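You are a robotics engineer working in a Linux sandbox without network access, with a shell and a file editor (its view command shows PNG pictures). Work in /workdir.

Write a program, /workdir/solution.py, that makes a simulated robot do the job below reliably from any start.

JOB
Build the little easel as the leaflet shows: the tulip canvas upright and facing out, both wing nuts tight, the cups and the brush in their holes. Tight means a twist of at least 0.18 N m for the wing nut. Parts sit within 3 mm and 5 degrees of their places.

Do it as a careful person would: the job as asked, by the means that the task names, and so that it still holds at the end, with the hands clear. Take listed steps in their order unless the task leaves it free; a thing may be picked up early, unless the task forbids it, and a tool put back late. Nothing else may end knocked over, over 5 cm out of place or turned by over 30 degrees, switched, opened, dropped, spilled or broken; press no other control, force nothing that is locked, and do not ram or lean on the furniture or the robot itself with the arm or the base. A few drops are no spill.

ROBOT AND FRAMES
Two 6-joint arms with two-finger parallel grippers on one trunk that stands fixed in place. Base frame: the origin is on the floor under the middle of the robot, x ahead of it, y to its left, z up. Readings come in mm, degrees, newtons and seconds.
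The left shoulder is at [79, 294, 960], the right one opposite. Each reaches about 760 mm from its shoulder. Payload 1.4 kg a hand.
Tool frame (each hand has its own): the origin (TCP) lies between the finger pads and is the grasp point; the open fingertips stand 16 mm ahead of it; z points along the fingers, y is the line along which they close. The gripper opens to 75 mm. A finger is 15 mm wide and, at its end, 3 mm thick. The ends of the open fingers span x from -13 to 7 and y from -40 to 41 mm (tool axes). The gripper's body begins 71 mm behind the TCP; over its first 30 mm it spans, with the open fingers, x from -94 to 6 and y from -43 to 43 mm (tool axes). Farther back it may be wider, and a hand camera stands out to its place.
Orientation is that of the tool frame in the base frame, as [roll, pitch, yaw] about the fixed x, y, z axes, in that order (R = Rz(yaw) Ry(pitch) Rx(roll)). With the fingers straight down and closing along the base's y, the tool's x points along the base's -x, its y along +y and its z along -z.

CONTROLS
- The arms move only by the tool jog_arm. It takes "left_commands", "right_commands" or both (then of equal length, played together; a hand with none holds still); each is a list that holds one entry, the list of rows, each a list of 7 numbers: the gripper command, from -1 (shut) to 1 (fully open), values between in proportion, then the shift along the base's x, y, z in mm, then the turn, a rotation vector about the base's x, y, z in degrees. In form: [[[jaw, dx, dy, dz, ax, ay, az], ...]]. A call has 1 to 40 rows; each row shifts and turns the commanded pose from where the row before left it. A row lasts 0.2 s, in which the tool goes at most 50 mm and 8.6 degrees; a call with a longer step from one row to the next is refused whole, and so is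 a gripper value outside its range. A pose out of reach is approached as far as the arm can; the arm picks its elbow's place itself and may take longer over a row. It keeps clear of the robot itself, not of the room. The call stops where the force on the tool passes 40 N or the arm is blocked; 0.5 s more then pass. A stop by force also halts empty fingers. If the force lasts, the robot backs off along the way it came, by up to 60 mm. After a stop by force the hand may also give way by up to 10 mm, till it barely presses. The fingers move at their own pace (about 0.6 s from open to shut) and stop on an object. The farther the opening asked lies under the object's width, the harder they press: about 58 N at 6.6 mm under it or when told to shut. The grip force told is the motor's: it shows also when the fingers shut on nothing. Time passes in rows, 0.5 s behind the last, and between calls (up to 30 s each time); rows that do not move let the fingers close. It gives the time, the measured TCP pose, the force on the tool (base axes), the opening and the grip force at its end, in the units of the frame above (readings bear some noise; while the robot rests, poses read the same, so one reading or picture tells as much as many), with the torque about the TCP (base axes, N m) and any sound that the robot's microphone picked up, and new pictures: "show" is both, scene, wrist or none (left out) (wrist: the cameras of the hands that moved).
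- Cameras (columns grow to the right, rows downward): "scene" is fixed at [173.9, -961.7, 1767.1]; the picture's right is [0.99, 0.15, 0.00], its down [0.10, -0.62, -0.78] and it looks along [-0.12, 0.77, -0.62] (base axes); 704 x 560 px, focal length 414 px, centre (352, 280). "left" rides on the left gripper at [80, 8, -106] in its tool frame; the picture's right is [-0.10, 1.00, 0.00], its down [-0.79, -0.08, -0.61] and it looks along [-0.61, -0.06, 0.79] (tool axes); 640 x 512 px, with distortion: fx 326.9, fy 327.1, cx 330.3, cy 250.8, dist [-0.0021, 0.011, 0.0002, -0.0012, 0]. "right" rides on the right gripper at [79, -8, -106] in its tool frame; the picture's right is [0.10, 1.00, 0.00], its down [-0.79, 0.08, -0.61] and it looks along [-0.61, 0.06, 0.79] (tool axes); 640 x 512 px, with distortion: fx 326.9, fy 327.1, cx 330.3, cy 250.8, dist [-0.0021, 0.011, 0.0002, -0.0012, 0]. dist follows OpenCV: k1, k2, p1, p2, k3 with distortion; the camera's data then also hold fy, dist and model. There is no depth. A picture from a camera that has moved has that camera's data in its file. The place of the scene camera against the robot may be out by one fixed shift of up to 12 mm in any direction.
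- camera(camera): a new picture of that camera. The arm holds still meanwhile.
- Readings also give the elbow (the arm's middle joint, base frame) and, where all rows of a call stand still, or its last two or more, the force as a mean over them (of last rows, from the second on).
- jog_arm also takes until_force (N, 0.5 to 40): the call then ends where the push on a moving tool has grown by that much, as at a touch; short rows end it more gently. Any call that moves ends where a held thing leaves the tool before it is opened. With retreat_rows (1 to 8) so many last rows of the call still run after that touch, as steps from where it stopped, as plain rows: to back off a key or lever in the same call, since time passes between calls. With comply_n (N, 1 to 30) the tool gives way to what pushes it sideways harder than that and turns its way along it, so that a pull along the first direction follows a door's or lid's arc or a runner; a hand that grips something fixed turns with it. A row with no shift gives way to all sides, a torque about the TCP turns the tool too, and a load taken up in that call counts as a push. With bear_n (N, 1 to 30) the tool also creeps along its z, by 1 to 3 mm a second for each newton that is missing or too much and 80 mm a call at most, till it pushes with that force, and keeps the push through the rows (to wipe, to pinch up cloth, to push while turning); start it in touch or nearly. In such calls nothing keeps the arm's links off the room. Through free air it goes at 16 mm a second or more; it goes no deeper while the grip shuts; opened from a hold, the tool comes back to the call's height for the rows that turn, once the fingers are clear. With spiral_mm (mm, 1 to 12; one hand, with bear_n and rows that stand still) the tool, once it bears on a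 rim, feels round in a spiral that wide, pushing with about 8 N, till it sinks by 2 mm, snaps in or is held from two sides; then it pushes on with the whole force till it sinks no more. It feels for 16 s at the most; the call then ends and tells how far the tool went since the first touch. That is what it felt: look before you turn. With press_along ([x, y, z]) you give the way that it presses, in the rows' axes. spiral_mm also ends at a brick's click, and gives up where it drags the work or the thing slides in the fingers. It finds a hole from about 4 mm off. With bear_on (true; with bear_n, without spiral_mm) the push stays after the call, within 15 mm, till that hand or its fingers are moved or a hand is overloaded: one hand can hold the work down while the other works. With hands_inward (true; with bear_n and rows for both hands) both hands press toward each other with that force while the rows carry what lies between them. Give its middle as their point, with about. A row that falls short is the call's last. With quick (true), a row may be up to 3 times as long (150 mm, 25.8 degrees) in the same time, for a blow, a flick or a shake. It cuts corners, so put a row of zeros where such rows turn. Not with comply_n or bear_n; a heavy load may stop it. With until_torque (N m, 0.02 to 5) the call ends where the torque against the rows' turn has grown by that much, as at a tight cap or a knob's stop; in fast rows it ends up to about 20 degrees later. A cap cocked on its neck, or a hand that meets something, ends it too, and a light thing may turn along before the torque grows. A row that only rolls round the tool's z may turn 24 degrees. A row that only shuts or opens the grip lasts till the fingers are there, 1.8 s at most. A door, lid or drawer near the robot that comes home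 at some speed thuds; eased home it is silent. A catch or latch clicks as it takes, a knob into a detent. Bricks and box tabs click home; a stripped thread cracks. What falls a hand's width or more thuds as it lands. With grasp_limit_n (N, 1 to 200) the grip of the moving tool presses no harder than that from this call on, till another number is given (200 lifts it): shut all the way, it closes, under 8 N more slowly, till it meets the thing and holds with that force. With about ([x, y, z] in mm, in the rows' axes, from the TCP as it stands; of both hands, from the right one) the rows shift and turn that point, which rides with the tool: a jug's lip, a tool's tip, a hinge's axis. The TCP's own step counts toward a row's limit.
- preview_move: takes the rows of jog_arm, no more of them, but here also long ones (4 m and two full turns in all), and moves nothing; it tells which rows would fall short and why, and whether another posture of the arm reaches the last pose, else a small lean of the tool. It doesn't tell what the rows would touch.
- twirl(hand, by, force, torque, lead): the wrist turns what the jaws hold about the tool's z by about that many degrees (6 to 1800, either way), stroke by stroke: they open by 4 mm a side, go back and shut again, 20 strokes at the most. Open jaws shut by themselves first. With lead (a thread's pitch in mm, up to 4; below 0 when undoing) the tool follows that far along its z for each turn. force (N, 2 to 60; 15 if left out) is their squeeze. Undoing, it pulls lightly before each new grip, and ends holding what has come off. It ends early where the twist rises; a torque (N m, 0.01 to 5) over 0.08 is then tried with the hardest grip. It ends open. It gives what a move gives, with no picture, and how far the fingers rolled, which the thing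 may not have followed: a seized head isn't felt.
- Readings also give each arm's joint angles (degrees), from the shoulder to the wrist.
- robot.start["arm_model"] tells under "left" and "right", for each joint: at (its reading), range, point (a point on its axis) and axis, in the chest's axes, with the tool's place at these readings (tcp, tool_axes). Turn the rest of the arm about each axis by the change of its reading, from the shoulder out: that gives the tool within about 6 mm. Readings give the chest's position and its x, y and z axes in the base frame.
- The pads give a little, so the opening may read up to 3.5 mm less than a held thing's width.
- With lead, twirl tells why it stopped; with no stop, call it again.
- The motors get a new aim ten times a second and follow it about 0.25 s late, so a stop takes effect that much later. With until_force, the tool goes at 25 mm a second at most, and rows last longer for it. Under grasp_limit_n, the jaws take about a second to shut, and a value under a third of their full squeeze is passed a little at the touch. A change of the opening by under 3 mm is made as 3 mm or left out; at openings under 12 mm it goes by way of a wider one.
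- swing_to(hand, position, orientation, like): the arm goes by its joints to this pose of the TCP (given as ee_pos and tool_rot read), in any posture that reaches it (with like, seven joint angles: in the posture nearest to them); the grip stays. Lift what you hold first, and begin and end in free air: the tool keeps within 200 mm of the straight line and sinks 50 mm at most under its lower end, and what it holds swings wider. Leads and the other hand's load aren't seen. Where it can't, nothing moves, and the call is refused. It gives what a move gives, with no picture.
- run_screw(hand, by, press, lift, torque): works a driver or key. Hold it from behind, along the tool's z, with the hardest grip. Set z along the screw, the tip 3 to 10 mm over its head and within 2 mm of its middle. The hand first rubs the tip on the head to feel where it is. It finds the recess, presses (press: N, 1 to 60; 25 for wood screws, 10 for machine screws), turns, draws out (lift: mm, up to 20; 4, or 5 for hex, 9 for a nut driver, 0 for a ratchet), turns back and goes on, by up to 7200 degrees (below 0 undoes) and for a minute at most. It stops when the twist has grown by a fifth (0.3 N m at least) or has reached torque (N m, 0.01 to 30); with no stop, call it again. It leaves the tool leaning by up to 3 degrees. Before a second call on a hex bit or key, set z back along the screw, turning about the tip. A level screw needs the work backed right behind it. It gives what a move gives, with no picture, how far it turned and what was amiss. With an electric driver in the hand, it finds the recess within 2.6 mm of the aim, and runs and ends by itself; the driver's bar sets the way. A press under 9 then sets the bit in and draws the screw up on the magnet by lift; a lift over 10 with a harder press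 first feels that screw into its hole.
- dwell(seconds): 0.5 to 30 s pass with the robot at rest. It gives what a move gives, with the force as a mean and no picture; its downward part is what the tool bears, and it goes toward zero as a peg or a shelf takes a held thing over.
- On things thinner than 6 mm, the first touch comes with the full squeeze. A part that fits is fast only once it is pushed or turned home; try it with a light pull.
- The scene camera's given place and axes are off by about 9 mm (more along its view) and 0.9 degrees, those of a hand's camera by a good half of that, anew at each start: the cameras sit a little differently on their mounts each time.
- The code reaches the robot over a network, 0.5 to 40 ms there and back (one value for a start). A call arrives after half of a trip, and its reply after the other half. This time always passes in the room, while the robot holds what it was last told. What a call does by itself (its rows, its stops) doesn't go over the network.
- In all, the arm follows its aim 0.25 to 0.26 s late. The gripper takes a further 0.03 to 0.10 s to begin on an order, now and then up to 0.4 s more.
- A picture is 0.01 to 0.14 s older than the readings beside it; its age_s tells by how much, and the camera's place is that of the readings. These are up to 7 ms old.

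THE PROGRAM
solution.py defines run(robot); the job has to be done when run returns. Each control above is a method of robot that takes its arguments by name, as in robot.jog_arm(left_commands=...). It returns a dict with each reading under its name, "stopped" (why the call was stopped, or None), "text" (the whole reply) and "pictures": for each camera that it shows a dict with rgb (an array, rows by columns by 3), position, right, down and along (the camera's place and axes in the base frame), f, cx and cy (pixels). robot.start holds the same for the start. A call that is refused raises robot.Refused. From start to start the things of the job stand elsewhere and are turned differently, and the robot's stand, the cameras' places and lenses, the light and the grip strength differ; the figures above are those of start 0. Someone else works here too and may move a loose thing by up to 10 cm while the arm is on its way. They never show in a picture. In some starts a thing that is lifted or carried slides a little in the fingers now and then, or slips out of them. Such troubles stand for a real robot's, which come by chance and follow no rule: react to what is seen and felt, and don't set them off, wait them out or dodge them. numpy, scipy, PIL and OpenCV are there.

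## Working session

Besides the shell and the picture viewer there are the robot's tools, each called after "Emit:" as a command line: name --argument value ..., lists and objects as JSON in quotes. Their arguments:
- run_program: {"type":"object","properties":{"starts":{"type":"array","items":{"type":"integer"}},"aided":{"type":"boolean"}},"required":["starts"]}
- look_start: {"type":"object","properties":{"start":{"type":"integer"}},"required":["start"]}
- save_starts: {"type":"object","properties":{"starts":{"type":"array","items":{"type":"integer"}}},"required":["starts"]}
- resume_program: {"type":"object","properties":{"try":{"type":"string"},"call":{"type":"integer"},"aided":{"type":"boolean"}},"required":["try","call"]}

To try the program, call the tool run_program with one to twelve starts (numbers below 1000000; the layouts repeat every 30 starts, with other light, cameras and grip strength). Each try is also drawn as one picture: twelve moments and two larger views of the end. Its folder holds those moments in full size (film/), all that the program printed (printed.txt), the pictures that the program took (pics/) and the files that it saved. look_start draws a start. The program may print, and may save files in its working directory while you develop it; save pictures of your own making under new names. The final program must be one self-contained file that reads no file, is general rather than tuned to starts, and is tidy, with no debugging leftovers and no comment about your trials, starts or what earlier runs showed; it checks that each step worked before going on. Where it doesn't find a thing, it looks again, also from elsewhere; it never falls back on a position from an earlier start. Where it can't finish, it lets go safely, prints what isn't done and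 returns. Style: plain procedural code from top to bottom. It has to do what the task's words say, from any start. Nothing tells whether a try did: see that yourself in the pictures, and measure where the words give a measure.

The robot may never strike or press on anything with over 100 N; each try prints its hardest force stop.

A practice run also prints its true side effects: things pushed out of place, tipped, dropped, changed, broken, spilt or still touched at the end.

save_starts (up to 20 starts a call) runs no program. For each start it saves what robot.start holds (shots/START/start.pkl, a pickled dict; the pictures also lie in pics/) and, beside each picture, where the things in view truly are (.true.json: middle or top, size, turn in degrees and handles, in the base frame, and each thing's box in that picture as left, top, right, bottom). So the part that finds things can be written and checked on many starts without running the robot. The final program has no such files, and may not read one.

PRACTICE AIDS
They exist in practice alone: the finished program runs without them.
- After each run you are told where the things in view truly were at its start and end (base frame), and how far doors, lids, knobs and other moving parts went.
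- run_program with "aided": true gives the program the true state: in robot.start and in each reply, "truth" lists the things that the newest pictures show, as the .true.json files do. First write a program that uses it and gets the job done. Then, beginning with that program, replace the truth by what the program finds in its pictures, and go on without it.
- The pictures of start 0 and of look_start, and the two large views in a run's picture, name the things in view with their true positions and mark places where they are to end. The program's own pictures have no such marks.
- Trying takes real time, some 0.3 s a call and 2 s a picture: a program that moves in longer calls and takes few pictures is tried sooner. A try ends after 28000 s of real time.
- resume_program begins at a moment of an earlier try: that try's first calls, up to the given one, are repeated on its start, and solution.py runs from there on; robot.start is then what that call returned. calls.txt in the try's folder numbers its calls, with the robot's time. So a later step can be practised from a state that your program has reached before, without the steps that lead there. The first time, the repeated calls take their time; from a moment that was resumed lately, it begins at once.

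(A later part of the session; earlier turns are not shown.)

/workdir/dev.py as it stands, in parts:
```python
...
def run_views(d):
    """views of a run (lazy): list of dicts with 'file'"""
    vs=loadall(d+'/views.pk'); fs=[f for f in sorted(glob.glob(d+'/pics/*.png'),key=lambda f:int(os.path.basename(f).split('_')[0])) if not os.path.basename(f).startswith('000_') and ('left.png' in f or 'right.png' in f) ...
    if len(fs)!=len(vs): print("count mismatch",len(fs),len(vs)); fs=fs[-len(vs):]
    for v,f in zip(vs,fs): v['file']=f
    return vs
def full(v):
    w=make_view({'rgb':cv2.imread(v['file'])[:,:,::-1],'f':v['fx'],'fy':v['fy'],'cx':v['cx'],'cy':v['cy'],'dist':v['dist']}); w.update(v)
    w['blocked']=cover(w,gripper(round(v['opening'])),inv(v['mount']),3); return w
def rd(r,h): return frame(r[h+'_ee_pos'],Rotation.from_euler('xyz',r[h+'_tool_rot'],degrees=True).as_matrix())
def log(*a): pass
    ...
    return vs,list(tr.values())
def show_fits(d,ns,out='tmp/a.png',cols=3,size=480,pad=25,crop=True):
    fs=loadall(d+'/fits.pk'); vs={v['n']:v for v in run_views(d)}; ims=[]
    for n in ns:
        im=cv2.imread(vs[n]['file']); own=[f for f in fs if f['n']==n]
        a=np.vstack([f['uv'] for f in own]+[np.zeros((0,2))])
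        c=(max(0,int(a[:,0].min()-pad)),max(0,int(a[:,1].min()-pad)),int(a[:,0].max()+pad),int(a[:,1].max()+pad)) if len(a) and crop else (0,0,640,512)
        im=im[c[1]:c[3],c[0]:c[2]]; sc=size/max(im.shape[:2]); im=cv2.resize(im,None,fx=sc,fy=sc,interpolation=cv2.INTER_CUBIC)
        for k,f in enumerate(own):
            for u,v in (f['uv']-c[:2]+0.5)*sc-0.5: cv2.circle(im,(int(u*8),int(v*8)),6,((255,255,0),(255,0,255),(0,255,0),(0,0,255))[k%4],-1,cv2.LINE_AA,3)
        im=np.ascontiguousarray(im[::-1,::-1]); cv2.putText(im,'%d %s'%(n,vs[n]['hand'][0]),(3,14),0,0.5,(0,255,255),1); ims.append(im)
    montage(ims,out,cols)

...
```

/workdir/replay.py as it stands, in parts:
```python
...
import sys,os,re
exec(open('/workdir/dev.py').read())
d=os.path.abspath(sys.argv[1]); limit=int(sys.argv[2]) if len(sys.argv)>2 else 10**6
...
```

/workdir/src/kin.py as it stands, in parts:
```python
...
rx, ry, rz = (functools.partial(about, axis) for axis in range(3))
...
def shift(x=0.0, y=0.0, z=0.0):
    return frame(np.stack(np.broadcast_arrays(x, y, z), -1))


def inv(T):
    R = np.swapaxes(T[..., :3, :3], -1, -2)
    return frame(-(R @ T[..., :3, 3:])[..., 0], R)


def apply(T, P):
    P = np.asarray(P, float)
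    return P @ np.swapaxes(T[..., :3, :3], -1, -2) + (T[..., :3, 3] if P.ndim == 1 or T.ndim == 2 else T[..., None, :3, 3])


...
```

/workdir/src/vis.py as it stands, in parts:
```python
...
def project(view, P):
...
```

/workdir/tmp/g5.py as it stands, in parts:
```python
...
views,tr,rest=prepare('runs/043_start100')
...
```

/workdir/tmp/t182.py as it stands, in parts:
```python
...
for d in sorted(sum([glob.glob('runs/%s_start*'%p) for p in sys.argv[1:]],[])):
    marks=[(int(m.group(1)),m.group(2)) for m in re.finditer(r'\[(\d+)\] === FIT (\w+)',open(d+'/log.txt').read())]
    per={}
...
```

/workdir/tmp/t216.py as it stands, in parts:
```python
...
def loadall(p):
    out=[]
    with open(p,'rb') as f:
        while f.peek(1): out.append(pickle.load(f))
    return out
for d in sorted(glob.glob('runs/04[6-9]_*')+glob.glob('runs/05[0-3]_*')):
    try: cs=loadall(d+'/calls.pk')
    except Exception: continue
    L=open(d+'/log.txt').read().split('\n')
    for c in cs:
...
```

```bash
cd /workdir && cat src/models.py src/parts.py | cut -c1-200; cat tmp/fin.py
```

```text
# ---------------------------------------------------------------- the hands and the parts

def mount(hand):
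    """The hand camera's nominal pose in the tool frame."""
    s = SIDE[hand]
    along, right = unit([-0.6096, -0.0598 * s, 0.7905]), unit([-0.0977 * s, 0.9952, 0])
    right = unit(right - along * (right @ along))
    return frame([80, 8 * s, -106], np.array([right, np.cross(along, right), along]).T)


def finger_edges(hand, opening):
    """The fingers' outline as the hand's own camera sees it."""
    both = [[(5.4, 3.14, 14), (5.4, 7.55, -11), (5.6, 22.75, -48)], [(5.5, 0.3, 15.3), (6, 2.7, 15.3)],
            [(1.5, 0, 15.3), (-5, 0, 16.15), (-13.7, 0, 7), (-19.9, 0.1, 0), (-30.1, 0.85, -11), (-39.9, 1.5, -22)]]
    one = [[(-39.9, 1.5, -22), (-51.4, 2.2, -35)], [(3.5, 24.93, -61.6), (-14.5, 24.8, -61.7)]]
    other = [[(3.55, 24.8, -54), (3.3, 24.95, -70)], [(5, -29, -62.85), (5, -8, -62.85)]]
    return shape(2.5, *[outline((np.array(line) + [0, opening / 2, 0]) * [1, s * SIDE[hand], 1], False)
                        for s, lines in ((-1, both + one), (1, both + other)) for line in lines])


@functools.lru_cache(200)
def gripper(opening):
    """The hand as convex bodies in the tool frame."""
    levels = [(16, -5, 3), (-11, -30, 7.6), (-35, -51.5, 17.5), (-48, -66, 23), (-62, -94, 25), (-76, -94, 25)]
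    solids = []
    for s in (-1, 1):
        for pair in zip(levels, levels[1:]):
            solids.append(solid([(x, s * (opening / 2 + y), z) for z, back, thick in pair for x in (back, 5.6) for y in (0, thick)]))
    solids += block(-94, 6, -44, 44, -100, -62.5)['solids'] + block(-90, -12, -32, 32, -200, -100)['solids']
    return {'solids': solids}


@functools.lru_cache(200)
def bulky(opening, hand):
    """The hand with its camera and wrist, as it hides things from the other camera."""
    y = 8 * SIDE[hand]
    extra = block(68, 108, y - 18, y + 18, -138, -92)['solids'] + block(-12, 70, y - 14, y + 14, -136, -108)['solids']
    return {'solids': gripper(opening)['solids'] + extra + block(-130, 0, -45, 45, -290, -135)['solids'], 'margin': 1.2}


POSTS = (-55.0, 55.0)
BASE = shape(4, block(-125, 125, -80, 80, -23, 0), *[window(x - 6.25, x + 6.25, 28.75, 41.25, 0) for x in POSTS],
             ring((-45, -50, 0), 17.5), ring((45, -50, 0), 17.5), ring((103, -48, 0), 5.55))
UPRIGHT = shape(2, block(-5.7, 5.7, -5.8, 5.8, -18, 0), block(-7.7, 7.7, -23.7, 23.7, 0.2, 7.6), block(-7.8, 7.8, -7.8, 7.8, 0.2, 159.9),
                rod((0, 0, 160), (0, 0, 183), 2.7, ()), ring((0, -7.85, 22), 3.7, (0, 1, 0)), ring((0, 7.85, 22), 3.7, (0, 1, 0)))
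PEG = shape(1.2, block(-6.8, 6.8, -21.9, 0, -6.8, 6.8), rod((0, 0, 0), (0, 20, 0), 2.8, (1,)))
LEDGE = shape(3, block(-94.9, 94.9, -12, 15.1, 0.3, 25.8), block(-94.9, 94.9, -35.6, -25.4, 0.3, 25.8),
              {'solids': block(-94.9, 94.9, -35, 15, 0.3, 13)['solids']}, window(-94.9, 94.9, -25.4, -12, 13),
              *[window(x - 8.55, x + 8.55, -8.55, 8.55, 25.8) for x in POSTS])
CLAMP = shape(3, block(-71.9, 71.9, -42.6, 13.5, 0.3, 11.8), *[window(x - 8.7, x + 8.7, -8.7, 8.7, 11.8) for x in POSTS])
CROSSBAR = shape(3, block(-71.9, 71.9, -10.9, 10.9, 0.5, 11.8), *[ring((x, 0, 11.8), 3.64) for x in POSTS])
WING = np.array([(7, 2), (13, 5), (15, 13), (14, 15.7), (11, 16.5), (8, 14), (7, 10)])
NUT = shape(1, rod((0, 0, 0), (0, 0, 9.5), 6.9), ring((0, 0, 9.5), 3.14),
            *[prism([(s * x, -1.75, z) for x, z in WING], (0, 3.5, 0)) for s in (-1, 1)])
WASHER = shape(1, rod((0, 0, 0), (0, 0, 2), 10), ring((0, 0, 2), 3.4))
CUP = shape(2, rod((0, 0, 0), (0, 0, 42), 16.5), ring((0, 0, 42), 14.5))
BRUSH = shape(2, rod((0, 0, 0), (0, 0, 82), 4.8), {'solids': rod((0, 0, 82), (0, 0, 130), 4.5)['solids']})
CANVAS = shape(3, block(-75, 75, -6, 6, 0, 90))
STAND = shape(3, block(-50, 50, -21, -7, 0, 18), block(-50, 50, 7, 21, 0, 18), {'solids': block(-72, 72, -12, 12, 0, 5)['solids']})
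RACK = shape(2, block(-22, 22, -20, 20, 0, 30), block(-22, 22, -120, -20, 0, 8), block(-18, 18, -60.3, -49.7, 8, 16),
             block(-18, 18, -105.3, -94.7, 8, 16), {'solids': block(-12, 12, -142, 42, 0, 6)['solids']})
LEAFLET = shape(8, outline([(-210, 0, 1), (210, 0, 1), (210, 167, 265), (-210, 167, 265)]),
                *[{'solids': [solid([(x, y, z) for x in (-210, 210) for z in (low, low + 33) for y in (0.63 * z + 1, 193)])]}
                  for low in range(0, 264, 33)])


def grips(spots, yaws, pitches, width, lying=np.eye(4), best=0, dip=0):
    """Ways to hold a part: the tool's pose in the part's frame, the width held and a cost.

    A spot is (x, y, height of the lowest fingertip corner, cost); with a pitch over 0 the hand leans to its camera's side.
    Before they shut, the fingers go down by a further dip, where they may touch what the part lies on.
    """
    found = []
    for (x, y, z, cost), yaw, pitch in itertools.product(spots, yaws, pitches):
        p = np.radians(pitch)
        z = z + 6 * np.cos(p) + max(7 * np.sin(p), -3.5 * np.sin(p))
        pose = inv(lying) @ shift(x, y, z) @ rz(yaw) @ ry(-pitch) @ frame(R=DOWN) @ inv(PAD)
        found.append({'pose': pose, 'width': width, 'dip': dip, 'cost': cost + ((pitch - best) / 45) ** 2})
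    return found


def spins(turn, step, about_point=(0, 0, 0)):
    return frame(about_point) @ turn(np.arange(0, 360, step)) @ inv(frame(about_point))


PAD = shift(-1.5, 0, 10)
PITCHES = (-32, -24, -16, -8, 0, 10, 20, 30, 38, 45, 51)
LYING = shift(z=7.8) @ ry(90)
ONLY = np.eye(4)[None]

# For each kind of part: its model, how it rests on the table, the turns that leave it the same, and the ways to hold it.
KINDS = {
    'base': dict(model=BASE, colour='wood', levels=(5, 24), weight=1.5, middle=(0, -50, -5), rest=shift(z=26), same=ONLY,
                 grips=grips([(0, -50, -10, 0)], (90, -90), PITCHES[1:], 58.5, best=15)),
    'upright': dict(model=UPRIGHT, colour='wood', levels=(3, 12), weight=0.33, middle=(0, 0, 70), rest=LYING, same=spins(rz, 180),
                    grips=grips([(z, 0, 2.5, abs(z - 70) / 80) for z in (45, 70, 95)], (0, 180), PITCHES + (42, 48), 15.6, LYING)
                    + [grip for s in (-1, 1) for grip in grips([(3.9, 19 * s, 2.5, 2)], (90 * s,), (-40,) + PITCHES[:4], 7.4, LYING, -20)]),
    'peg': dict(model=PEG, colour='dark', levels=(4, 10), weight=0.03, middle=(0, -9, 0), rest=shift(z=7), same=spins(ry, 90),
                grips=grips([(0, -13, -4.8, 0)], (90, -90), PITCHES + (48,), 13.8)),
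    'ledge': dict(model=LEDGE, colour='wood', levels=(3, 24), weight=1.3, middle=(0, -10, 12), rest=shift(), same=ONLY,
                  grips=grips([(x, -10.3, 9, abs(x) / 60) for x in (-78, -72, -35, 0, 35, 72, 78)], (0, 180), PITCHES + (48,), 50.8)),
    'canvas': dict(model=CANVAS, colour='paper', levels=(40, 75, 88), weight=0.6, middle=(0, 0, 45), rest=shift(), same=ONLY,
                   askew=(3, 6, 8, 10), grips=grips([(x, 0, 68, abs(x) / 40) for x in (-60, -45, -30, -20, -10, 0, 10, 20, 30, 45, 60)],
                                                    (0, 180), PITCHES + (60, 70), 12)),
    'clamp': dict(model=CLAMP, colour='dark', levels=(2, 10), weight=0.62, middle=(0, -15, 6), rest=shift(), same=ONLY,
                  grips=grips([(x, -14.6, 2.5, abs(x) / 30) for x in (-25, -12, 0, 12, 25)], (0, 180), PITCHES, 56)),
    'crossbar': dict(model=CROSSBAR, colour='wood', levels=(2, 10), weight=0.25, middle=(0, 0, 6), rest=shift(), same=spins(rz, 180),
                     grips=grips([(x, 0, 2.5, abs(x) / 30) for x in (-25, -12, 0, 12, 25)], (0,), PITCHES, 22)),
    'washer': dict(model=WASHER, askew=(), colour='steel', levels=(1,), weight=0.04, force=20, middle=(0, 0, 1), rest=shift(),
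                   same=spins(rz, 10), grips=grips([(0, 0, -3, 0)], (0,), (-16, -8, 0), 20, best=8, dip=1.5)
                   + grips([(1, 0, -4.5, 0)], (0,), (10, 20, 30, 38), 20, best=8, dip=1.5) + grips([(2, 0, 3, 4)], (0,), (5, 12, 20), 20, dip=5)),
    'nut': dict(model=NUT, askew=(8, 16, 25, 35, 45), colour='brass', levels=(4, 9), weight=0.15, middle=(0, 0, 7), rest=shift(),
                same=spins(rz, 180), grips=grips([(0, 0, 1.5, 0)], (0,), (-37,) + PITCHES[:6], 13.8, best=25)
                + grips([(1.2, 0, 1.5, 0)], (0,), PITCHES[6:], 13.8, best=25)),
    'cup': dict(model=CUP, askew=(), colour='blue', levels=(5, 38), weight=0.15, force=12, middle=(0, 0, 20), rest=shift(), same=spins(rz, 15),
                grips=grips([(0, 0, 25, 0)], (0,), PITCHES, 33, best=15)),
    'brush': dict(model=BRUSH, askew=(), colour='red', levels=(4,), weight=0.06, middle=(0, 0, 65), rest=shift(z=4.8) @ ry(90),
                  same=spins(rz, 15), grips=grips([(0, 0, 55, 0)], (0,), PITCHES, 9.6, best=30)),
    'rack': dict(model=RACK, colour='wood', levels=(1, 7), rest=shift()),
    'stand': dict(model=joined((STAND, np.eye(4)), (CANVAS, shift(z=5))), sign=block(-50, 50, -21, -7, 0, 18), colour='wood',
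                  levels=(3, 15), rest=shift()),
    'leaflet': dict(model=LEAFLET, colour='paper', levels=(0,), rest=shift()),
}
KINDS['tipped cup'] = dict(KINDS['cup'], askew=(8, 16, 25), levels=(10, 22), rest=shift(z=16.5) @ ry(90),
                           grips=grips([(26, 0, 7, 0)], (0, 180), PITCHES + (42, 48), 33, shift(z=16.5) @ ry(90)))
# final true offsets in the base frame, from the last truth seen of each kind:  python tmp/fin.py 046
import sys,glob,pickle,numpy as np
GOAL={'easel upright':[(55,35,848),(-55,35,848)],'ledge peg':[(55,26,788),(-55,26,788)],'canvas ledge':[(0,24.7,807.5)],'tulip canvas':[(0,16,853)],'canvas clamp':[(0,20.4,904)],'easel crossbar':[(0,35,932)],
'washer':[(55,35,939),(-55,35,939)],'wing nut':[(55,35,948),(-55,35,948)],'dipper cup':[(45,-50,767),(-45,-50,767)],'red paintbrush':[(103,-48,811)]}
for d in sorted(glob.glob('runs/%s_start*'%sys.argv[1])):
    last={}
    with open(d+'/views.pk','rb') as f:
        while f.peek(1):
            v=pickle.load(f); tr=v['truth'] or []; b=[t for t in tr if t['name']=='easel base']
            if not b: continue
            a=np.radians(b[0]['yaw']); R=np.array([[np.cos(a),np.sin(a),0],[-np.sin(a),np.cos(a),0],[0,0,1]])
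            for t in tr:
                for k,g in enumerate(GOAL.get(t['name'],[])):
                    off=R@(np.array(t['centre'])-[*b[0]['centre'][:2],0])-g
                    if np.linalg.norm(off)<30: last[t['name'].split()[-1][:5]+str(k)]=(off,(t['yaw']-b[0]['yaw']+180)%360-180,t['tilt'])
    print(d[5:],len(last),' '.join('%s%s y%.0f t%.0f'%(n,o.round(1),y,t) for n,(o,y,t) in last.items() if np.linalg.norm(o)>1.9 or t>3 or n=='canva0' and abs(y)>4))
```

```bash
cd /workdir && cat src/ctl.py | grep -v "^ *log(" | cut -c1-170
```

```text
# ---------------------------------------------------------------- moving

class Trouble(Exception):
    """A step did not work out; the text says how."""


def reading(hand):
    now = S['now']
    return frame(now[hand + '_ee_pos'], Rotation.from_euler('xyz', now[hand + '_tool_rot'], degrees=True).as_matrix())


def angles(hand):
    return joints(hand, reading(hand))[0]


def tool(hand):
    return true_pose(hand, angles(hand))


def opening(hand):
    return S['now'][hand + '_opening']


def send(hand, aims, width=None, **options):
    """Plays the aims (commanded poses) row by row. True if the call ran to its end."""
    jaws = np.zeros(len(aims)) + (S['jaw'][hand] if width is None else np.clip(width / 37.5 - 1, -1, 1))
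    S['jaw'][hand] = jaws[-1]
    for first in range(0, len(aims), 40):
        part = np.concatenate([[S['aim'][hand]], aims[first:first + 40]])
        rows = np.column_stack([jaws[first:first + 40], gap(part[:-1], part[1:])]).tolist()
        S['now'] = S['robot'].jog_arm(**{hand + '_commands': [rows]}, **options)
        stopped = S['now']['stopped'] or ''
        short = stopped or 'out of reach' in S['now']['text'] or norm(gap(part[-1], reading(hand))[:3]) > 45
        log_call(hand, part, options)
        S['aim'][hand] = part[-1]
        if short:
            anchor(hand)
        check_hold(hand, stopped)
        if short:
            return False
    return True


def anchor(hand):
    """Commands the arm to where it stands, since a call that falls short leaves its commanded pose unknown."""
    now, q = S['now'], angles(hand)
    S['aim'][hand] = reading(hand)
    S['adrift'].add(hand)
    if np.minimum(q - Q_LOW, Q_HIGH - q).min() > 2.5:
        with contextlib.suppress(S['robot'].Refused):
            log_swing(hand)
            S['now'] = S['robot'].swing_to(hand=hand, position=now[hand + '_ee_pos'], orientation=now[hand + '_tool_rot'],
                                           like=now[hand + '_joint angles'])
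            S['adrift'] -= set() if S['now']['stopped'] else {hand}


def check_hold(hand, stopped):
    """Notes a part that has slipped out of the fingers as lying somewhere below them."""
    held = S['held']
    if held and held['hand'] == hand and (opening(hand) < held['width'] - 4 or 'left the tool' in stopped):
        pose = tool(hand) @ held['pose']
        under = shift(*pose[:2, 3], TABLE) @ rz(yaw_of(pose @ inv(KINDS[held['kind']]['rest']))) @ KINDS[held['kind']]['rest']
        S['things'][held['name']] = new_thing(held['kind'], held['source'] if norm((pose - held['source'])[:2, 3]) < 15 else under)
        S['held'], S['goal'][hand] = None, tool(hand)
        S['doubts'].add(held['name'])
        raise Trouble('the ' + held['name'] + ' slipped out of the fingers')


def new_thing(kind, pose):
    if 'cup' in kind:
        kind = 'cup' if pose[2, 2] > 0.9 else 'tipped cup'
    return {'kind': kind, 'model': KINDS[kind]['model'], 'pose': pose}


def in_rows(hand, path, pace):
    """Cuts a path of joint angles into commanded poses, at most pace mm and degrees apart."""
    aims = [S['aim'][hand]]
    for a, b in zip([joints(hand, aims[0])[0]] + list(path[:-1]), path):
        count = int(np.abs(b - a).max() / 9) + 1
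        while True:
            poses = np.concatenate([aims[-1:], forward(hand, np.linspace(a, b, count + 1)[1:])])
            steps = gap(poses[:-1], poses[1:])
            excess = max(norm(steps[:, :3]).max() / pace[0], norm(steps[:, 3:]).max() / pace[1])
            if excess <= 1:
                break
            count = int(count * excess) + 1
        aims += list(poses[1:])
    return np.array(aims[1:])


def set_grip(hand, width, rows=3, **options):
    send(hand, np.array([S['aim'][hand]] * rows), width, **options)


def leverage(hand, q, point):
    """For each joint, the shift (m) of a point of the tool and its turn, per radian."""
    links = chain(hand, q)
    axes = joint_axes(hand, links)
    at = (links[6][..., :3, :3] * np.asarray(point, float)[..., None, :]).sum(-1) + links[6][..., :3, 3]
    arms = at[..., None, :] - np.stack([link[..., :3, 3] for link in links[:6]], -2)
    return np.concatenate([np.cross(axes, arms) / 1000, axes], -1)


def stiffness(hand, T, point, way):
    """The force (N) for each mm that a point of the tool, held in line, is commanded beyond a stop."""
    J = leverage(hand, solve_arm(hand, T)[0], point)[:, :3]
    return way @ np.linalg.solve(1000 * J.T @ (np.radians(1 / STIFFNESS)[:, None] * J), way)


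def beyond(hand, q, push=(0, 0, 0), point=(0, 0, 0)):
    """The command with which the soft joints reach q, bear the load, and push (N) with a point of the tool."""
    loads, held = [(point, push)], S['held']
    if held and held['hand'] == hand:
        loads.append((apply(held['pose'], KINDS[held['kind']]['middle']), UP * held['weight']))
    torque = sum((leverage(hand, q, at)[..., :3] * np.asarray(force, float)[..., None, :]).sum(-1) for at, force in loads)
    return np.clip(q + S['lag'][hand] + torque / STIFFNESS, Q_LOW + 0.5, Q_HIGH - 0.5)


def drive(hand, poses, push=(0, 0, 0), point=(0, 0, 0), pace=(30, 6), **options):
    """Takes the tool through true poses."""
    S['goal'][hand] = poses[-1]
    return send(hand, in_rows(hand, beyond(hand, solve_arm(hand, np.asarray(poses))[0], push, point), pace), **options)


def glide(hand, T, step=12.0, **options):
    """Goes straight to T, in rows of step mm at most."""
    way = gap(S['goal'][hand], T)
    count = int(max(norm(way[:3]) / step, norm(way[3:]) / 5)) + 1
    return drive(hand, between(S['goal'][hand], T, count), **options)


def off_by(hand, T, point):
    return apply(tool(hand), point) - apply(T, point)


def settle(hand, T, point=(0, 0, 0), within=1.0, way=UP, tries=4, **options):
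    """Goes to T through free air and corrects till the point is within so many mm, twice that along the way.

    A hand that stays far off has met something.
    """
    for attempt in range(tries):
        arrived = glide(hand, T, **options)
        off = off_by(hand, T, point)
        if norm(off) > (3.6 if not arrived else 9 if attempt else 13.2):
            S['goal'][hand], S['lag'][hand] = tool(hand), np.zeros(6)
            anchor(hand)
            raise Trouble('the ' + hand + ' hand was held up')
        if norm(off - way * (off @ way) / 2) < within:
            break
        S['lag'][hand] += 0.5 * np.clip(solve_arm(hand, T)[0] - angles(hand), -2, 2)


# ---------------------------------------------------------------- calibration

def look(hand):
    """A picture of the hand's camera, with the camera's pose and the hand itself masked out."""
    reply = S['robot'].camera(camera=hand)
    view = make_view(reply['pictures'][hand])
    view.update(hand=hand, q=angles(hand), opening=opening(hand))
    view['pose'] = camera_pose(hand, view['q'])
    view['blocked'] = cover(view, gripper(round(view['opening'])), inv(S['mount'][hand]), 3)
    log_view(view, reply)
    return view


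def misses(sights, marks):
    out = np.zeros((len(sights), 6))
    for hand in SIDE:
        own = [i for i, sight in enumerate(sights) if sight['hand'] == hand]
        if own:
            q, C, mark = (np.array([sights[i][key] for i in own]) for key in ('q', 'C', 'mark'))
            out[own] = untwist(inv(marks[mark]) @ camera_pose(hand, q) @ C)
    return out


def note_sight(view, result, mark):
    """Keeps a measured pose of something that stands still, for the arm's calibration."""
    slop = adjoint(inv(S['mount'][view['hand']] @ result['C'])) * [0.5, 0.5, 0.5, 0.12, 0.12, 0.12]
    spread = np.linalg.inv(result['info'] + np.eye(6) * 1e-3) + slop @ slop.T
    S['sights'].append({'hand': view['hand'], 'q': view['q'], 'C': result['C'], 'mark': mark,
                        'weight': np.linalg.inv(np.linalg.cholesky(spread))})


def oddness():
    """How unusual both arms' errors are, in spreads; a shoulder's level shift counts by what is left of it at the tool."""
    away = np.array([S['errors'][hand] - ARM_USUAL for hand in SIDE])
    for row, hand in zip(away, SIDE):
        q = joints(hand, frame((400, 300 * SIDE[hand], 850), DOWN))[0]
        row[12:14] = (true_pose(hand, q) - forward(hand, q))[:2, 3] - [1.4, 0]
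    return away / ARM_SPREAD


def calibrate():
    """Adjusts both arms' errors and the places of the things seen till all sights agree."""
    sights, size = S['sights'], len(ARM_USUAL)
    weights = np.array([sight['weight'] for sight in sights])
    own = np.array([sight['mark'] for sight in sights])
    for scale in (30, 8, 4, 3):
        marks = np.array(S['marks'])
        miss, odd = misses(sights, marks), oddness()
        J = np.zeros((len(sights), 6, 2 * size + 3 * len(marks)))
        hold = np.eye(J.shape[2]) / 100
        for k in range(size):
            for hand in SIDE:
                S['errors'][hand][k] += 0.01
            change, odder = (misses(sights, marks) - miss) / 0.01, (oddness() - odd) / 0.01
            for i, hand in enumerate(SIDE):
                S['errors'][hand][k] -= 0.01
                J[:, :, i * size + k] = change * np.array([sight['hand'] == hand for sight in sights])[:, None]
                hold[i * size:(i + 1) * size, i * size + k] = odder[i]
        for k, step in enumerate(np.eye(3) * 0.01):
            J[np.arange(len(sights)), :, 2 * size + 3 * own + k] = (misses(sights, nudged(marks, step)) - miss) / 0.01
        miss = (weights @ miss[..., None])[..., 0]
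        trust = 1 / np.sqrt(1 + (norm(miss) / scale) ** 2)
        J = np.vstack([((weights @ J) * trust[:, None, None]).reshape(6 * len(sights), -1), hold])
        step = -np.linalg.solve(J.T @ J, J.T @ np.concatenate([(miss * trust[:, None]).ravel(), odd.ravel(), np.zeros(3 * len(marks))]))
        for i, hand in enumerate(SIDE):
            S['errors'][hand] += step[i * size:(i + 1) * size]
        S['marks'] = list(nudged(marks, step[2 * size:].reshape(-1, 3)))


def nudged(T, step):
    """The pose slid over the table and turned about its own origin by step (x, y, yaw)."""
    step = np.asarray(step, float)
    return frame(T[..., :3, 3] + step * [1, 1, 0], (rz(step[..., 2]) @ T)[..., :3, :3])


def begin(robot):
    S.clear()
    S.update(robot=robot, now=robot.start, sights=[], marks=[], jaw={hand: 1.0 for hand in SIDE},
             errors={hand: ARM_USUAL.copy() for hand in SIDE}, mount={hand: mount(hand) for hand in SIDE})
    S.update(aim={hand: reading(hand) for hand in SIDE}, goal={hand: tool(hand) for hand in SIDE},
             lag={hand: np.zeros(6) for hand in SIDE}, things={}, held=None, blank={}, doubts=set(), failed=[], keep_off=[], shunned=[],
             adrift=set(), fitted={}, chance=np.random.default_rng(0),
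             table=np.array([[100, -820], [860, 840]]), prepared=0, done=0, unchecked=None, riding=None, upset=False)


def find_camera(hand):
    views = []
    for width in (30, 50, 75):
        set_grip(hand, width, 4)
        views.append(look(hand))
        views[-1]['blocked'][:] = 0
    S['mount'][hand] = find_mount(hand, views)
    S['blank'][hand] = {key: views[-1][key] for key in ('hand', 'fx', 'fy', 'cx', 'cy', 'dist')}
    S['blank'][hand]['blocked'] = cover(views[-1], gripper(75), inv(S['mount'][hand]), 3)
```

```bash
cd /workdir && cat > tmp/w1.py <<'E'
# crops round a point of the base frame: python tmp/w1.py RUN x,y,z n n n ...
exec(open('/workdir/dev.py').read())
d='runs/'+sys.argv[1]; p=np.array(eval(sys.argv[2]),float); vs={v['n']:v for v in run_views(d)}
tiles=[]; B=None
for v in vs.values():
    b=[t for t in v['truth'] or [] if t['name']=='easel base']
    if b: B=shift(*b[0]['centre'])@shift(z=13)@rz(b[0]['yaw'])
    v['B']=B
for n in map(int,sys.argv[3:]):
    v=full(vs[n]); P=apply(inv(v['pose'])@v['B'],p); uv=project(v,P); h=int(327*32/P[2])
    im=cv2.getRectSubPix(cv2.imread(v['file']),(2*h,2*h),tuple(map(float,uv)))
    im=np.ascontiguousarray(cv2.resize(im,(330,330),interpolation=cv2.INTER_CUBIC)[::-1,::-1])
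    cv2.putText(im,'%d %s'%(n,v['hand']),(3,14),0,0.5,(255,255,0),1); tiles.append(im)
    print(n,[(apply(inv(v['B']),t['centre']).round(1).tolist(),t['tilt']) for t in v['truth'] or [] if t['name']=='washer'])
while len(tiles)%4: tiles.append(tiles[0]*0)
cv2.imwrite('tmp/a.png',np.vstack([np.hstack(tiles[i:i+4]) for i in range(0,len(tiles),4)]))
E
python tmp/w1.py 055_start329 -55,35,178 525 526 531 532 537 538 572 573
```

```text
525 [([225.9, 119.1, -9.0], 0), ([-58.6, 33.8, 189.0], 1)]
526 [([225.9, 119.1, -9.0], 0), ([-58.6, 33.8, 189.0], 1)]
531 [([225.9, 119.1, -9.0], 0), ([-56.3, 35.4, 180.0], 1)]
532 [([225.9, 119.1, -9.0], 0), ([-56.3, 35.4, 180.0], 1)]
537 [([225.9, 119.1, -9.0], 0), ([-59.6, 34.0, 181.0], 59)]
538 [([225.9, 119.1, -9.0], 0), ([-59.6, 34.0, 181.0], 59)]
572 [([55.7, 35.0, 179.0], 0), ([-58.6, 33.8, 180.0], 60)]
573 [([55.7, 35.0, 179.0], 0), ([-58.6, 33.8, 180.0], 60)]
```

View /workdir/tmp/a.png

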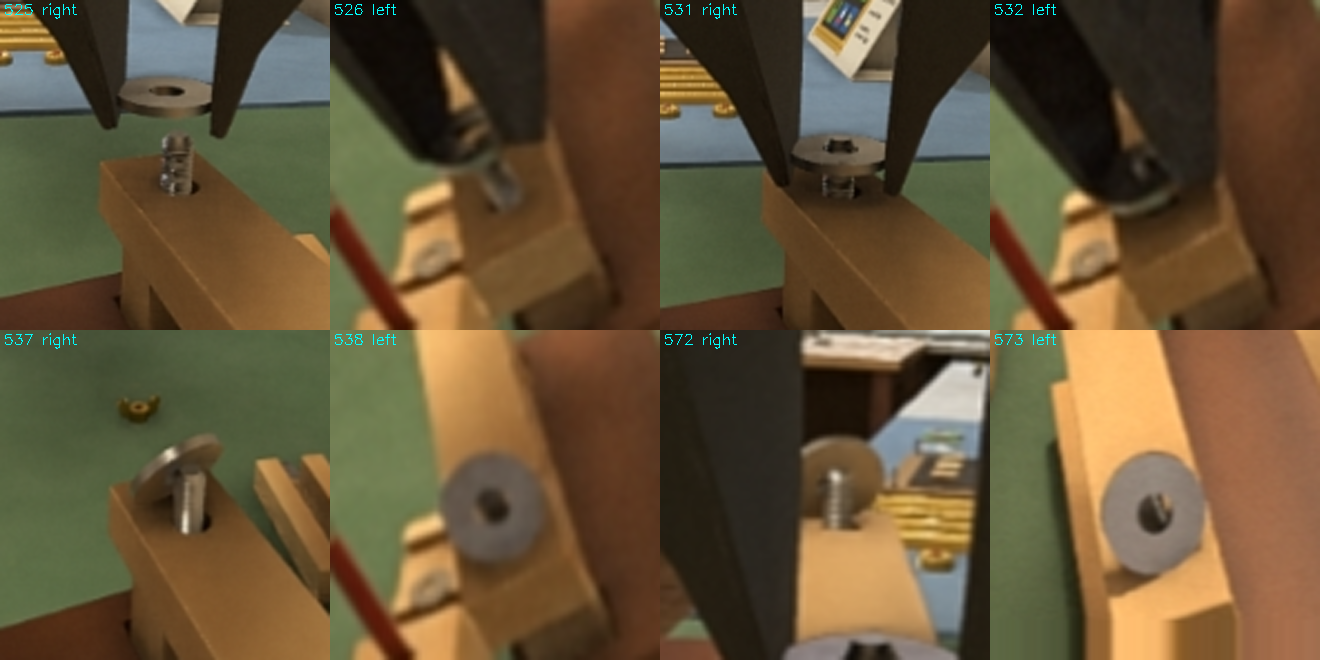

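```bash
cd /workdir && cat > tmp/w2.py <<'E'
exec(open('/workdir/dev.py').read())
import re
rows=[]
for d in sorted(glob.glob('runs/04[3-9]_*')+glob.glob('runs/05*_*')):
    if not os.path.exists(d+'/log.txt') or not os.path.exists(d+'/views.pk'): continue
    L=open(d+'/log.txt').read().split('\n'); vs={v['n']:v for v in loadall(d+'/views.pk')}; calls={c['n']:c for c in loadall(d+'/calls.pk')}
    def ws(n,x):
        tr=vs[n]['truth'] or []; b=[t for t in tr if t['name']=='easel base']
        if not b: return None
        B=shift(*b[0]['centre'])@shift(z=13)@rz(b[0]['yaw'])
        w=[(apply(inv(B),t['centre']),t['tilt']) for t in tr if t['name']=='washer']; w=[k for k in w if abs(k[0][1]-35)<15 and k[0][2]>160 and (x is None or abs(k[0][0]-x)<15)]
        return (max(w,key=lambda k:(k[1]<30,k[0][2]))+(B,)) if w else None
    name=None
    for i,l in enumerate(L):
        m=re.match(r'\[(\d+)\] === FIT (\w+)',l)
        if m: name=m.group(2); hand=l.split()[-2]
        m=re.match(r'\[(\d+)\] gripped washer',l)
        if m: g=l.split('gripped')[1][9:]
        m=re.match(r'\[(\d+)\] home\? True \[(.*)\]',l)
        if m and name=='washer':
            n=int(m.group(1)); a=ws(n,None) or (n-1 in vs and ws(n-1,None))
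            if not a or 'TROUBLE' in L[i+1] : continue
            later=[k for k in vs if n<k<n+9]
            if not later: continue
            r=next((x for x in (ws(k,a[0][0]) for k in later) if x),None)
            T=rd(calls[n+1]['now'],hand) if n+1 in calls else None
            if T is None: continue
            Tb=inv(a[2])@T; seq=[calls[k] for k in range(n+1,later[0]) if k in calls]
            mv=[(inv(a[2])@rd(c['now'],hand))[:3,3]-(inv(a[2])@rd(calls[max(k for k in calls if k<=n)]['now'],hand))[:3,3] for c in seq]
            print(d[5:].replace('start',''),n,'z%.0f t%d'%(a[0][2],a[1]),'est%.1f'%float(m.group(2).split()[2]),'pitch%3.0f'%np.degrees(np.arccos(-Tb[2,2])),'yaw%4.0f'%np.degrees(np.arctan2(Tb[1,1],Tb[0,1])),'op%.1f'%seq[0]['now'][hand+'_opening'],'|',*[np.round(m,1) for m in mv[1:3]],np.round(mv[-1]),'=>','LOST' if r is None else 'ok' if r[1]<20 and r[0][2]<175 else 'TILT %d %s'%(r[1],(r[0]-a[0]).round()))
E
python tmp/w2.py > tmp/w2.txt; wc -l tmp/w2.txt; grep -v "=> ok" tmp/w2.txt; python - <<'E'
import collections
c=collections.defaultdict(lambda:[0,0])
for l in open('/workdir/tmp/w2.txt'):
    c[l.split()[2]][ '=> ok' not in l]+=1
print(sorted(c.items()))
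E
grep "^055" tmp/w2.txt
```

```text
157 tmp/w2.txt
045_147 609 z180 t0 est8.2 pitch 37 yaw  88 op17.5 | [ 2.  -0.   7.2] [ 2. -0.  7.] => TILT 0 [1. 1. 7.]
045_147 650 z180 t1 est8.2 pitch 38 yaw  87 op17.5 | [ 1.2 -0.3  5.7] [ 2.6 -0.1  6.5] [ 3. -0.  6.] => TILT 1 [ 1. -0.  6.]
050_245 512 z182 t2 est8.7 pitch 34 yaw 100 op17.8 | [ 0.1 -2.1  3.2] [ 0.4 -3.1  4.1] [-11.  -8.  52.] => TILT 61 [ 1. -2. -1.]
055_318 657 z180 t4 est6.5 pitch 37 yaw -80 op17.8 | [0.6 2.2 5.6] [0.3 2.  5.2] [14.  4. 51.] => TILT 62 [-0.  1.  1.]
055_329 532 z180 t1 est6.2 pitch 40 yaw-119 op17.8 | [-3.7 -1.   7.9] [-4.2 -0.4  8.7] [ 5. -9. 50.] => TILT 59 [-3. -1.  1.]
055_329 573 z179 t0 est5.8 pitch 41 yaw -99 op19.1 | [-3.1 -0.5  7.2] [-3.3 -0.4  7.9] [21. -6. 42.] => TILT 58 [-2. -1.  2.]
[('z173', [1, 0]), ('z175', [1, 0]), ('z176', [3, 0]), ('z177', [10, 0]), ('z178', [24, 0]), ('z179', [43, 1]), ('z180', [49, 4]), ('z181', [20, 0]), ('z182', [0, 1])]
055_311 507 z179 t2 est5.3 pitch 38 yaw-108 op18.8 | [-0.7  0.4 -0.5] [-1.   0.8 -0.8] [13. -5. 33.] => ok
055_311 535 z180 t2 est5.7 pitch 39 yaw -88 op19.1 | [-0.6  0.2  0.2] [-0.2  0.3 -0.8] [29. -0. 28.] => ok
055_315 547 z180 t2 est6.6 pitch 39 yaw-121 op18.6 | [ 0.9 -0.1  5.2] [ 0.9 -0.1  5.6] [13. -7. 50.] => ok
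055_315 584 z180 t2 est5.9 pitch 38 yaw-102 op17.9 | [-0.8 -0.2  5. ] [-0.5  0.1  4.8] [24. -5. 38.] => ok
055_318 657 z180 t4 est6.5 pitch 37 yaw -80 op17.8 | [0.6 2.2 5.6] [0.3 2.  5.2] [14.  4. 51.] => TILT 62 [-0.  1.  1.]
055_321 575 z179 t1 est5.3 pitch 39 yaw-100 op18.6 | [-2.4 -0.8  0. ] [-3.  -0.3 -1.5] [-4.  0. 43.] => ok
055_321 608 z179 t1 est5.3 pitch 39 yaw-101 op19.2 | [-2.  -0.3 -0.5] [-2.2 -0.2 -0.9] [-4.  1. 40.] => ok
055_323 562 z179 t2 est6.4 pitch 44 yaw-169 op17.8 | [ 0.3 -0.6  0. ] [-0.3 -0.8  0. ] [ 1. -2. 46.] => ok
055_323 653 z179 t2 est5.7 pitch 45 yaw-109 op19.1 | [ 0.3  0.1 -0.1] [0.1 0.4 0. ] [27. -9. 28.] => ok
055_325 519 z179 t1 est5.9 pitch 38 yaw-103 op19.2 | [-0.5 -0.4  2.8] [-0.5 -0.1  3.4] [26. -5. 36.] => ok
055_325 551 z180 t1 est7.0 pitch 38 yaw-102 op19.2 | [-0.8 -0.   0. ] [-0.9 -0.1  0.2] [26. -4. 32.] => ok
055_326 515 z181 t0 est7.7 pitch 39 yaw -91 op17.9 | [-2.6  2.   0.6] [-4.1  4.2  1.8] [ 8.  9. 40.] => ok
055_326 547 z180 t1 est6.7 pitch 40 yaw -90 op19.1 | [-2.5  3.1  0.7] [-3.2  4.4  0.8] [-7.  9. 46.] => ok
055_329 532 z180 t1 est6.2 pitch 40 yaw-119 op17.8 | [-3.7 -1.   7.9] [-4.2 -0.4  8.7] [ 5. -9. 50.] => TILT 59 [-3. -1.  1.]
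055_329 573 z179 t0 est5.8 pitch 41 yaw -99 op19.1 | [-3.1 -0.5  7.2] [-3.3 -0.4  7.9] [21. -6. 42.] => TILT 58 [-2. -1.  2.]
055_329 642 z173 t1 est-0.8 pitch 21 yaw 150 op18.7 | [-0.7  2.   1.4] [-0.1  2.2  1.2] [-9. -8. 39.] => ok
055_330 455 z180 t1 est6.7 pitch 39 yaw-113 op18.8 | [-1.4 -0.7  3.2] [-2.   1.   3.6] [22. -7. 36.] => ok
055_330 485 z180 t1 est6.6 pitch 39 yaw-102 op19.2 | [-0.8 -0.8  2.6] [-0.9 -0.8  2.6] [26. -5. 34.] => ok
055_339 543 z180 t0 est6.5 pitch 39 yaw -77 op17.8 | [-1.6 -1.5  0.3] [-0.9 -2.  -0.1] [14. -1. 43.] => ok
055_339 574 z176 t2 est3.9 pitch 22 yaw-136 op17.6 | [-0.4 -0.8  1.4] [-0.4 -1.   1.4] [ 0. -2. 48.] => ok
```

```bash
cd /workdir && awk '/=== FIT washer/{f=1} f' runs/055_start318/log.txt | grep -v "  fit " | grep -v '!!' | cut -c1-170 | head -64; grep -h -B1 "too deep" runs/05[1-5]*/log.txt | grep "home?" | cut -c1-100
```

```text
[584] === FIT washer 2 right 4.41
[591]   settle 2 [ 0.91 -0.44  0.3 ]
[594]   settle 2 [ 1.72 -0.82  1.43]
[596] gripped washer 2 19.1 16.5 [ 0.22 -0.65 -3.16]
[597] lifted [-1.94 -0.43 -9.37 -0.12  0.68 -0.07]
[599] watch 27 [0.85 1.78] [ 437.71  156.89 1080.3 ]
[601] line_up [-1.14 -1.14 -2.24 -0.34  0.24 -0.25  0.11 -0.01  0.08 -0.03 -0.3   0.  ] [0.54 0.46 0.32 0.55 0.69 0.48]
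[601] leans [23.79 35.42 24.42 10.95] [1.93 1.88 1.88 1.93] [0, 3, 1, 2]
[603]   settle 1 [ 0.12 -0.41 -1.13]
[605] line_up [-1.94 -1.16 -1.78 -0.14  0.26 -0.12  0.13 -0.03 -0.    0.03 -0.26  0.  ] [0.51 0.46 0.28 0.56 0.7  0.48]
[607]   settle 1 [ 0.63 -0.13  0.22]
[608] entered? 0 -3.25
[611] easel moved [-0.18  2.53 -0.01]
[611] line_up [-0.63  3.17 -1.84 -0.18  0.32  0.73 -0.04  0.14  0.09  0.06 -0.18 -0.01] [0.53 0.42 0.28 0.57 0.7  0.5 ]
[611] home? True [-2.5   1.07  8.57] 1.0
[611] TROUBLE the washer 2 sits too deep in the fingers to be let go on the stud 
[616]   settle 1 [ 0.79 -0.17  1.71]
[619] === FIT washer 2 right 6.06
[621] TROUBLE the washer 2 is not where it was 
[624] locate washer 2 [0.91 0.3 ] [0.51 0.3 ] [0.49 0.3 ] [0.48 0.3 ]
[624] === FIT washer 1 right 9.59
[630]   settle 2 [-0.43 -0.1  -1.14]
[632]   settle 1 [ 0.78 -0.1  -0.04]
[634] gripped washer 1 18.5 15.9 [ 1.59  1.2  -2.28]
[635] lifted [-0.66  1.44 -6.63 -0.06  0.81 -0.12]
[637] watch 34 [0.88 1.58] [ 447.91  157.89 1083.3 ]
[639] line_up [-0.54  0.1  -1.79  0.06  0.21  0.02  0.24 -0.07 -0.69  0.02  0.03  0.01] [0.56 0.44 0.32 0.53 0.66 0.49]
[639] leans [11.42 22.71 12.01 -6.72] [3.02 2.96 2.96 3.02] [0, 1, 2]
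[641]   settle 1 [ 1.43 -0.84 -1.26]
[643] line_up [-0.23 -0.35 -1.29 -0.58  0.74 -0.61  0.81 -0.06 -0.91  0.04 -0.13  0.01] [0.51 0.43 0.29 0.5  0.67 0.5 ]
[644]   settle 0 [-0.33 -0.24 -0.14]
[645] entered? 0 -0.16
[648]   settle 1 [-0.06 -0.31  3.59]
[650] line_up [-0.93  0.52 -0.92 -0.63  0.45 -0.52  0.17 -0.05 -1.04  0.04 -1.18  0.01] [0.56 0.39 0.3  0.49 0.71 0.5 ]
[653]   settle 2 [0.55 0.32 0.42]
[654] entered? 1 -3.51
[657] line_up [-1.79  0.31 -1.51 -0.67  0.54 -0.74  0.1  -0.04 -0.98  0.05 -1.01  0.  ] [0.51 0.4  0.3  0.52 0.72 0.51]
[657] home? True [0.51 1.33 6.54] 1.0
[662] placed washer 1 right 0.71 94 0.43 [-1.8   0.17  1.98] 2.67
[663] placed washer 1 left 0.66 61 0.4 [-2.    1.01 -1.91] 2.95
[665] placed washer 1 right 0.68 92 0.42 [-2.52 -0.13  2.46] 3.52
[667] placed washer 1 left 0.82 0 0.0 [ 0.  0. -0.] 0.0
[669] placed washer 1 right 0.72 95 0.38 [-1.84  1.28  0.43] 2.27
[671] easel moved [1.96 2.33 0.38]
[671] placed washer 1 left 0.69 0 0.0 [ 0.  0. -0.] 0.0
[671]   TRUTH washer [-58.6  37.1 181. ] yaw 105.0 tilt 62 [935.0, 959.0]
[675] locate base [0.99 0.96] [0.99 0.82] [0.99 0.79] [0.99 0.6 ]
[675] TROUBLE the washer 1 did not stay in its place 
[678] locate washer 1 [0.29 0.54] [0.13 0.46] [0.13 0.46] [0.  0.6]
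[681] locate washer 1 [0.13 0.46] [0.13 0.46] [0.  0.6] [0.   0.49]
[681] locate washer 1 [0.  0.6] [0.   0.49] [0.   0.49] [0.   0.48]
[683] locate washer 1 [0.69 0.49] [0.69 0.49] [0.31 0.44] [0.31 0.44]
[683] === MOVE washer 2 left inf 0.0 None
[683] TROUBLE the washer 2 is out of reach 
[684] === MOVE washer 2 left inf 0.0 None
[684] TROUBLE the washer 2 is out of reach 
[685] === MOVE washer 2 left inf 0.0 None
[685] TROUBLE the washer 2 is out of reach 
[686] === MOVE washer 2 left inf 0.0 None
[686] TROUBLE the washer 2 is out of reach 
[687] === MOVE washer 2 left inf 0.0 None
[687] TROUBLE the washer 2 is out of reach 
[688] === MOVE washer 2 left inf 0.0 None
[688] TROUBLE the washer 2 is out of reach 
[611] home? True [-2.5   1.07  8.57] 1.0
[527] home? True [0.39 0.93 7.86] 1.0
[509] home? True [0.13 0.54 7.81] 1.0
```

```bash
cd /workdir && cat > tmp/w3.py <<'E'
exec(open('/workdir/dev.py').read())
import re
for d in sorted(glob.glob('runs/05[1-5]_*')):
    if not os.path.exists(d+'/log.txt'): continue
    L=[l for l in open(d+'/log.txt') if 'too deep' in l]
    if not L: continue
    vs={v['n']:v for v in loadall(d+'/views.pk')}
    for l in L:
        n=int(l[1:l.index(']')]); print(d,n)
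        for k in [k for k in vs if n-8<k<n+22]:
            print('   ',k,vs[k]['hand'],[(t['centre'],t['tilt']) for t in vs[k]['truth'] or [] if t['name']=='washer'])
E
python tmp/w3.py | cut -c1-150
```

```text
runs/055_start318 611
    604 right [([615.0, -285.0, 757.0], 0), ([462.0, 30.0, 955.0], 1)]
    605 left [([615.0, -285.0, 757.0], 0), ([462.0, 30.0, 955.0], 1)]
    610 right [([615.0, -285.0, 757.0], 0), ([462.0, 33.0, 947.0], 1)]
    611 left [([615.0, -285.0, 757.0], 0), ([462.0, 33.0, 947.0], 1)]
    621 right [([615.0, -285.0, 757.0], 0), ([621.0, -355.0, 748.0], 13)]
    624 right [([615.0, -285.0, 757.0], 0), ([621.0, -355.0, 748.0], 13)]
    626 right [([615.0, -285.0, 757.0], 0), ([621.0, -355.0, 748.0], 13)]
runs/055_start323 527
    520 left [([415.0, 141.0, 952.0], 1)]
    526 right [([415.0, 144.0, 947.0], 1)]
    527 left [([415.0, 144.0, 947.0], 1)]
    538 right [([457.0, -236.0, 757.0], 0), ([466.0, -280.0, 757.0], 0)]
runs/055_start339 509
    502 right [([458.0, 28.0, 959.0], 1)]
    503 left [([458.0, 28.0, 959.0], 1)]
    508 right [([461.0, 31.0, 947.0], 1)]
    509 left [([461.0, 31.0, 947.0], 1)]
    521 right [([573.0, -236.0, 757.0], 0), ([500.0, -396.0, 741.0], 0)]
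```

```bash
cd /workdir && python - <<'E'
import glob,re,os,collections
import numpy as np
for d in sorted(glob.glob('runs/05[0-5]_*')):
    if not os.path.exists(d+'/log.txt'): continue
    out=[];cur=[]
    for l in open(d+'/log.txt'):
        m=re.match(r'\[(\d+)\] placed washer . (\w+) ([\d.]+) (\d+) ([\d.]+) \[.*\] ([\d.]+)',l)
        if m: cur.append(m.group(5)+m.group(2)[0])
        elif cur and ('===' in l or 'TROUBLE' in l): out.append('/'.join(cur)+('!' if 'TROUBLE' in l else '')); cur=[]
    print(d[5:].replace('start',''),*out,end=' ; ')
E
```

```text
050_221 0.76r 0.57r ; 050_227 0.88r 0.9r ; 050_230 0.72r 0.82r ; 050_231 0.6r 0.68r ; 050_238 0.67r 0.74r ; 050_239 0.73r 0.72r ; 050_240 0.56r 0.7r ; 050_245 0.45l/0.42r/0.43l/0.65r 0.96l ; 050_248 0.81r 0.71r ; 050_250 ; 051_241 0.61r 0.79r ; 051_246 0.85r 0.88r ; 051_256 0.7r 0.67r ; 051_258 0.72r 0.81r ; 051_262 0.65r 0.71r ; 051_264 ; 051_266 0.81r 0.76r ; 051_267 0.85l 0.67r ; 051_275 0.7l 0.91l ; 051_280 0.79l 0.77r ; 052_264 ; 053_282 0.71r 0.74r ; 053_283 0.65r 0.84r ; 053_284 0.62r 0.86r ; 053_289 0.62r 0.75r ; 053_294 0.93r 0.73r ; 053_302 0.67r 0.78r ; 053_303 0.65r 0.71r ; 053_304 0.78r 0.85r ; 053_307 0.83r 0.69r ; 053_309 ; 054_304 ; 055_311 0.73r 0.64r 0.0r/0.0l/0.93r ; 055_315 0.41r/0.7l 0.78r 0.0r/0.49l/0.86r ; 055_318 0.43r/0.4l/0.42r/0.0l/0.38r/0.0l! ; 055_321 0.88r 0.85r 0.0r/0.69l ; 055_323 0.78r 0.83r 0.72r ; 055_325 0.83r 0.81r 0.0r/0.58l/0.78r ; 055_326 0.67r 0.84r 0.0r/0.0l/0.91r ; 055_329 0.42r/0.6l 0.41r/0.5l/0.54r/0.46l/0.5r/0.49l! 0.83l 0.85l ; 055_330 0.68r 0.77r 0.0r/0.0l/0.94r ; 055_339 0.76r 0.79r 0.0r/0.0l/0.92r ; 
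```

```bash
cd /workdir && grep -h "TROUBLE" runs/04[5-9]_*/log.txt runs/05*_*/log.txt | sed 's/^\[[0-9]*\] TROUBLE //; s/ [12] / /' | cut -c1-70 | sort | uniq -c | sort -rn | head -50; ls -d runs/04[5-9]_* runs/05*_* | wc -l
```

```text
     33 the peg is not where it was 
     18 the right hand was held up 
     16 the washer is out of reach 
     16 the left arm was stopped on its way 
     15 the nut is out of reach 
     14 the base slipped out of the fingers 
     11 the cup was not found 
     10 the peg is out of reach 
     10 the base cannot be slid to a place within reach 
      9 the ledge slipped out of the fingers 
      9 the brush is out of reach 
      9 the base is not where it was 
      6 the upright slipped out of the fingers 
      6 the nut is not where it was 
      6 the left hand was held up 
      6 the clamp slipped out of the fingers 
      5 the upright is not where it was 
      5 the clamp is not where it was 
      4 there is no room to press the peg home 
      4 the fingers missed the base 
      4 the cup is not where it was 
      4 the cup has slid in the fingers 
      3 the washer sits too deep in the fingers to be let go on the stud 
      3 the right arm was stopped on its way 
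      3 the ledge is not where it was 
      2 the washer slipped out of the fingers 
      2 the washer is not where it was 
      2 the washer did not stay in its place 
      2 the peg has slid in the fingers 
      2 the fingers missed the washer 
      1 the washer has slid in the fingers 
      1 the washer did not go in 
      1 the peg slipped out of the fingers 
      1 the fingers missed the nut 
      1 the easel is not where it was 
      1 the cup slipped out of the fingers 
      1 the crossbar is not where it was 
      1 the canvas is not where it was 
      1 the brush is not where it was 
      1 the brush did not stay in its place 
      1 the brush did not go in 
92
```

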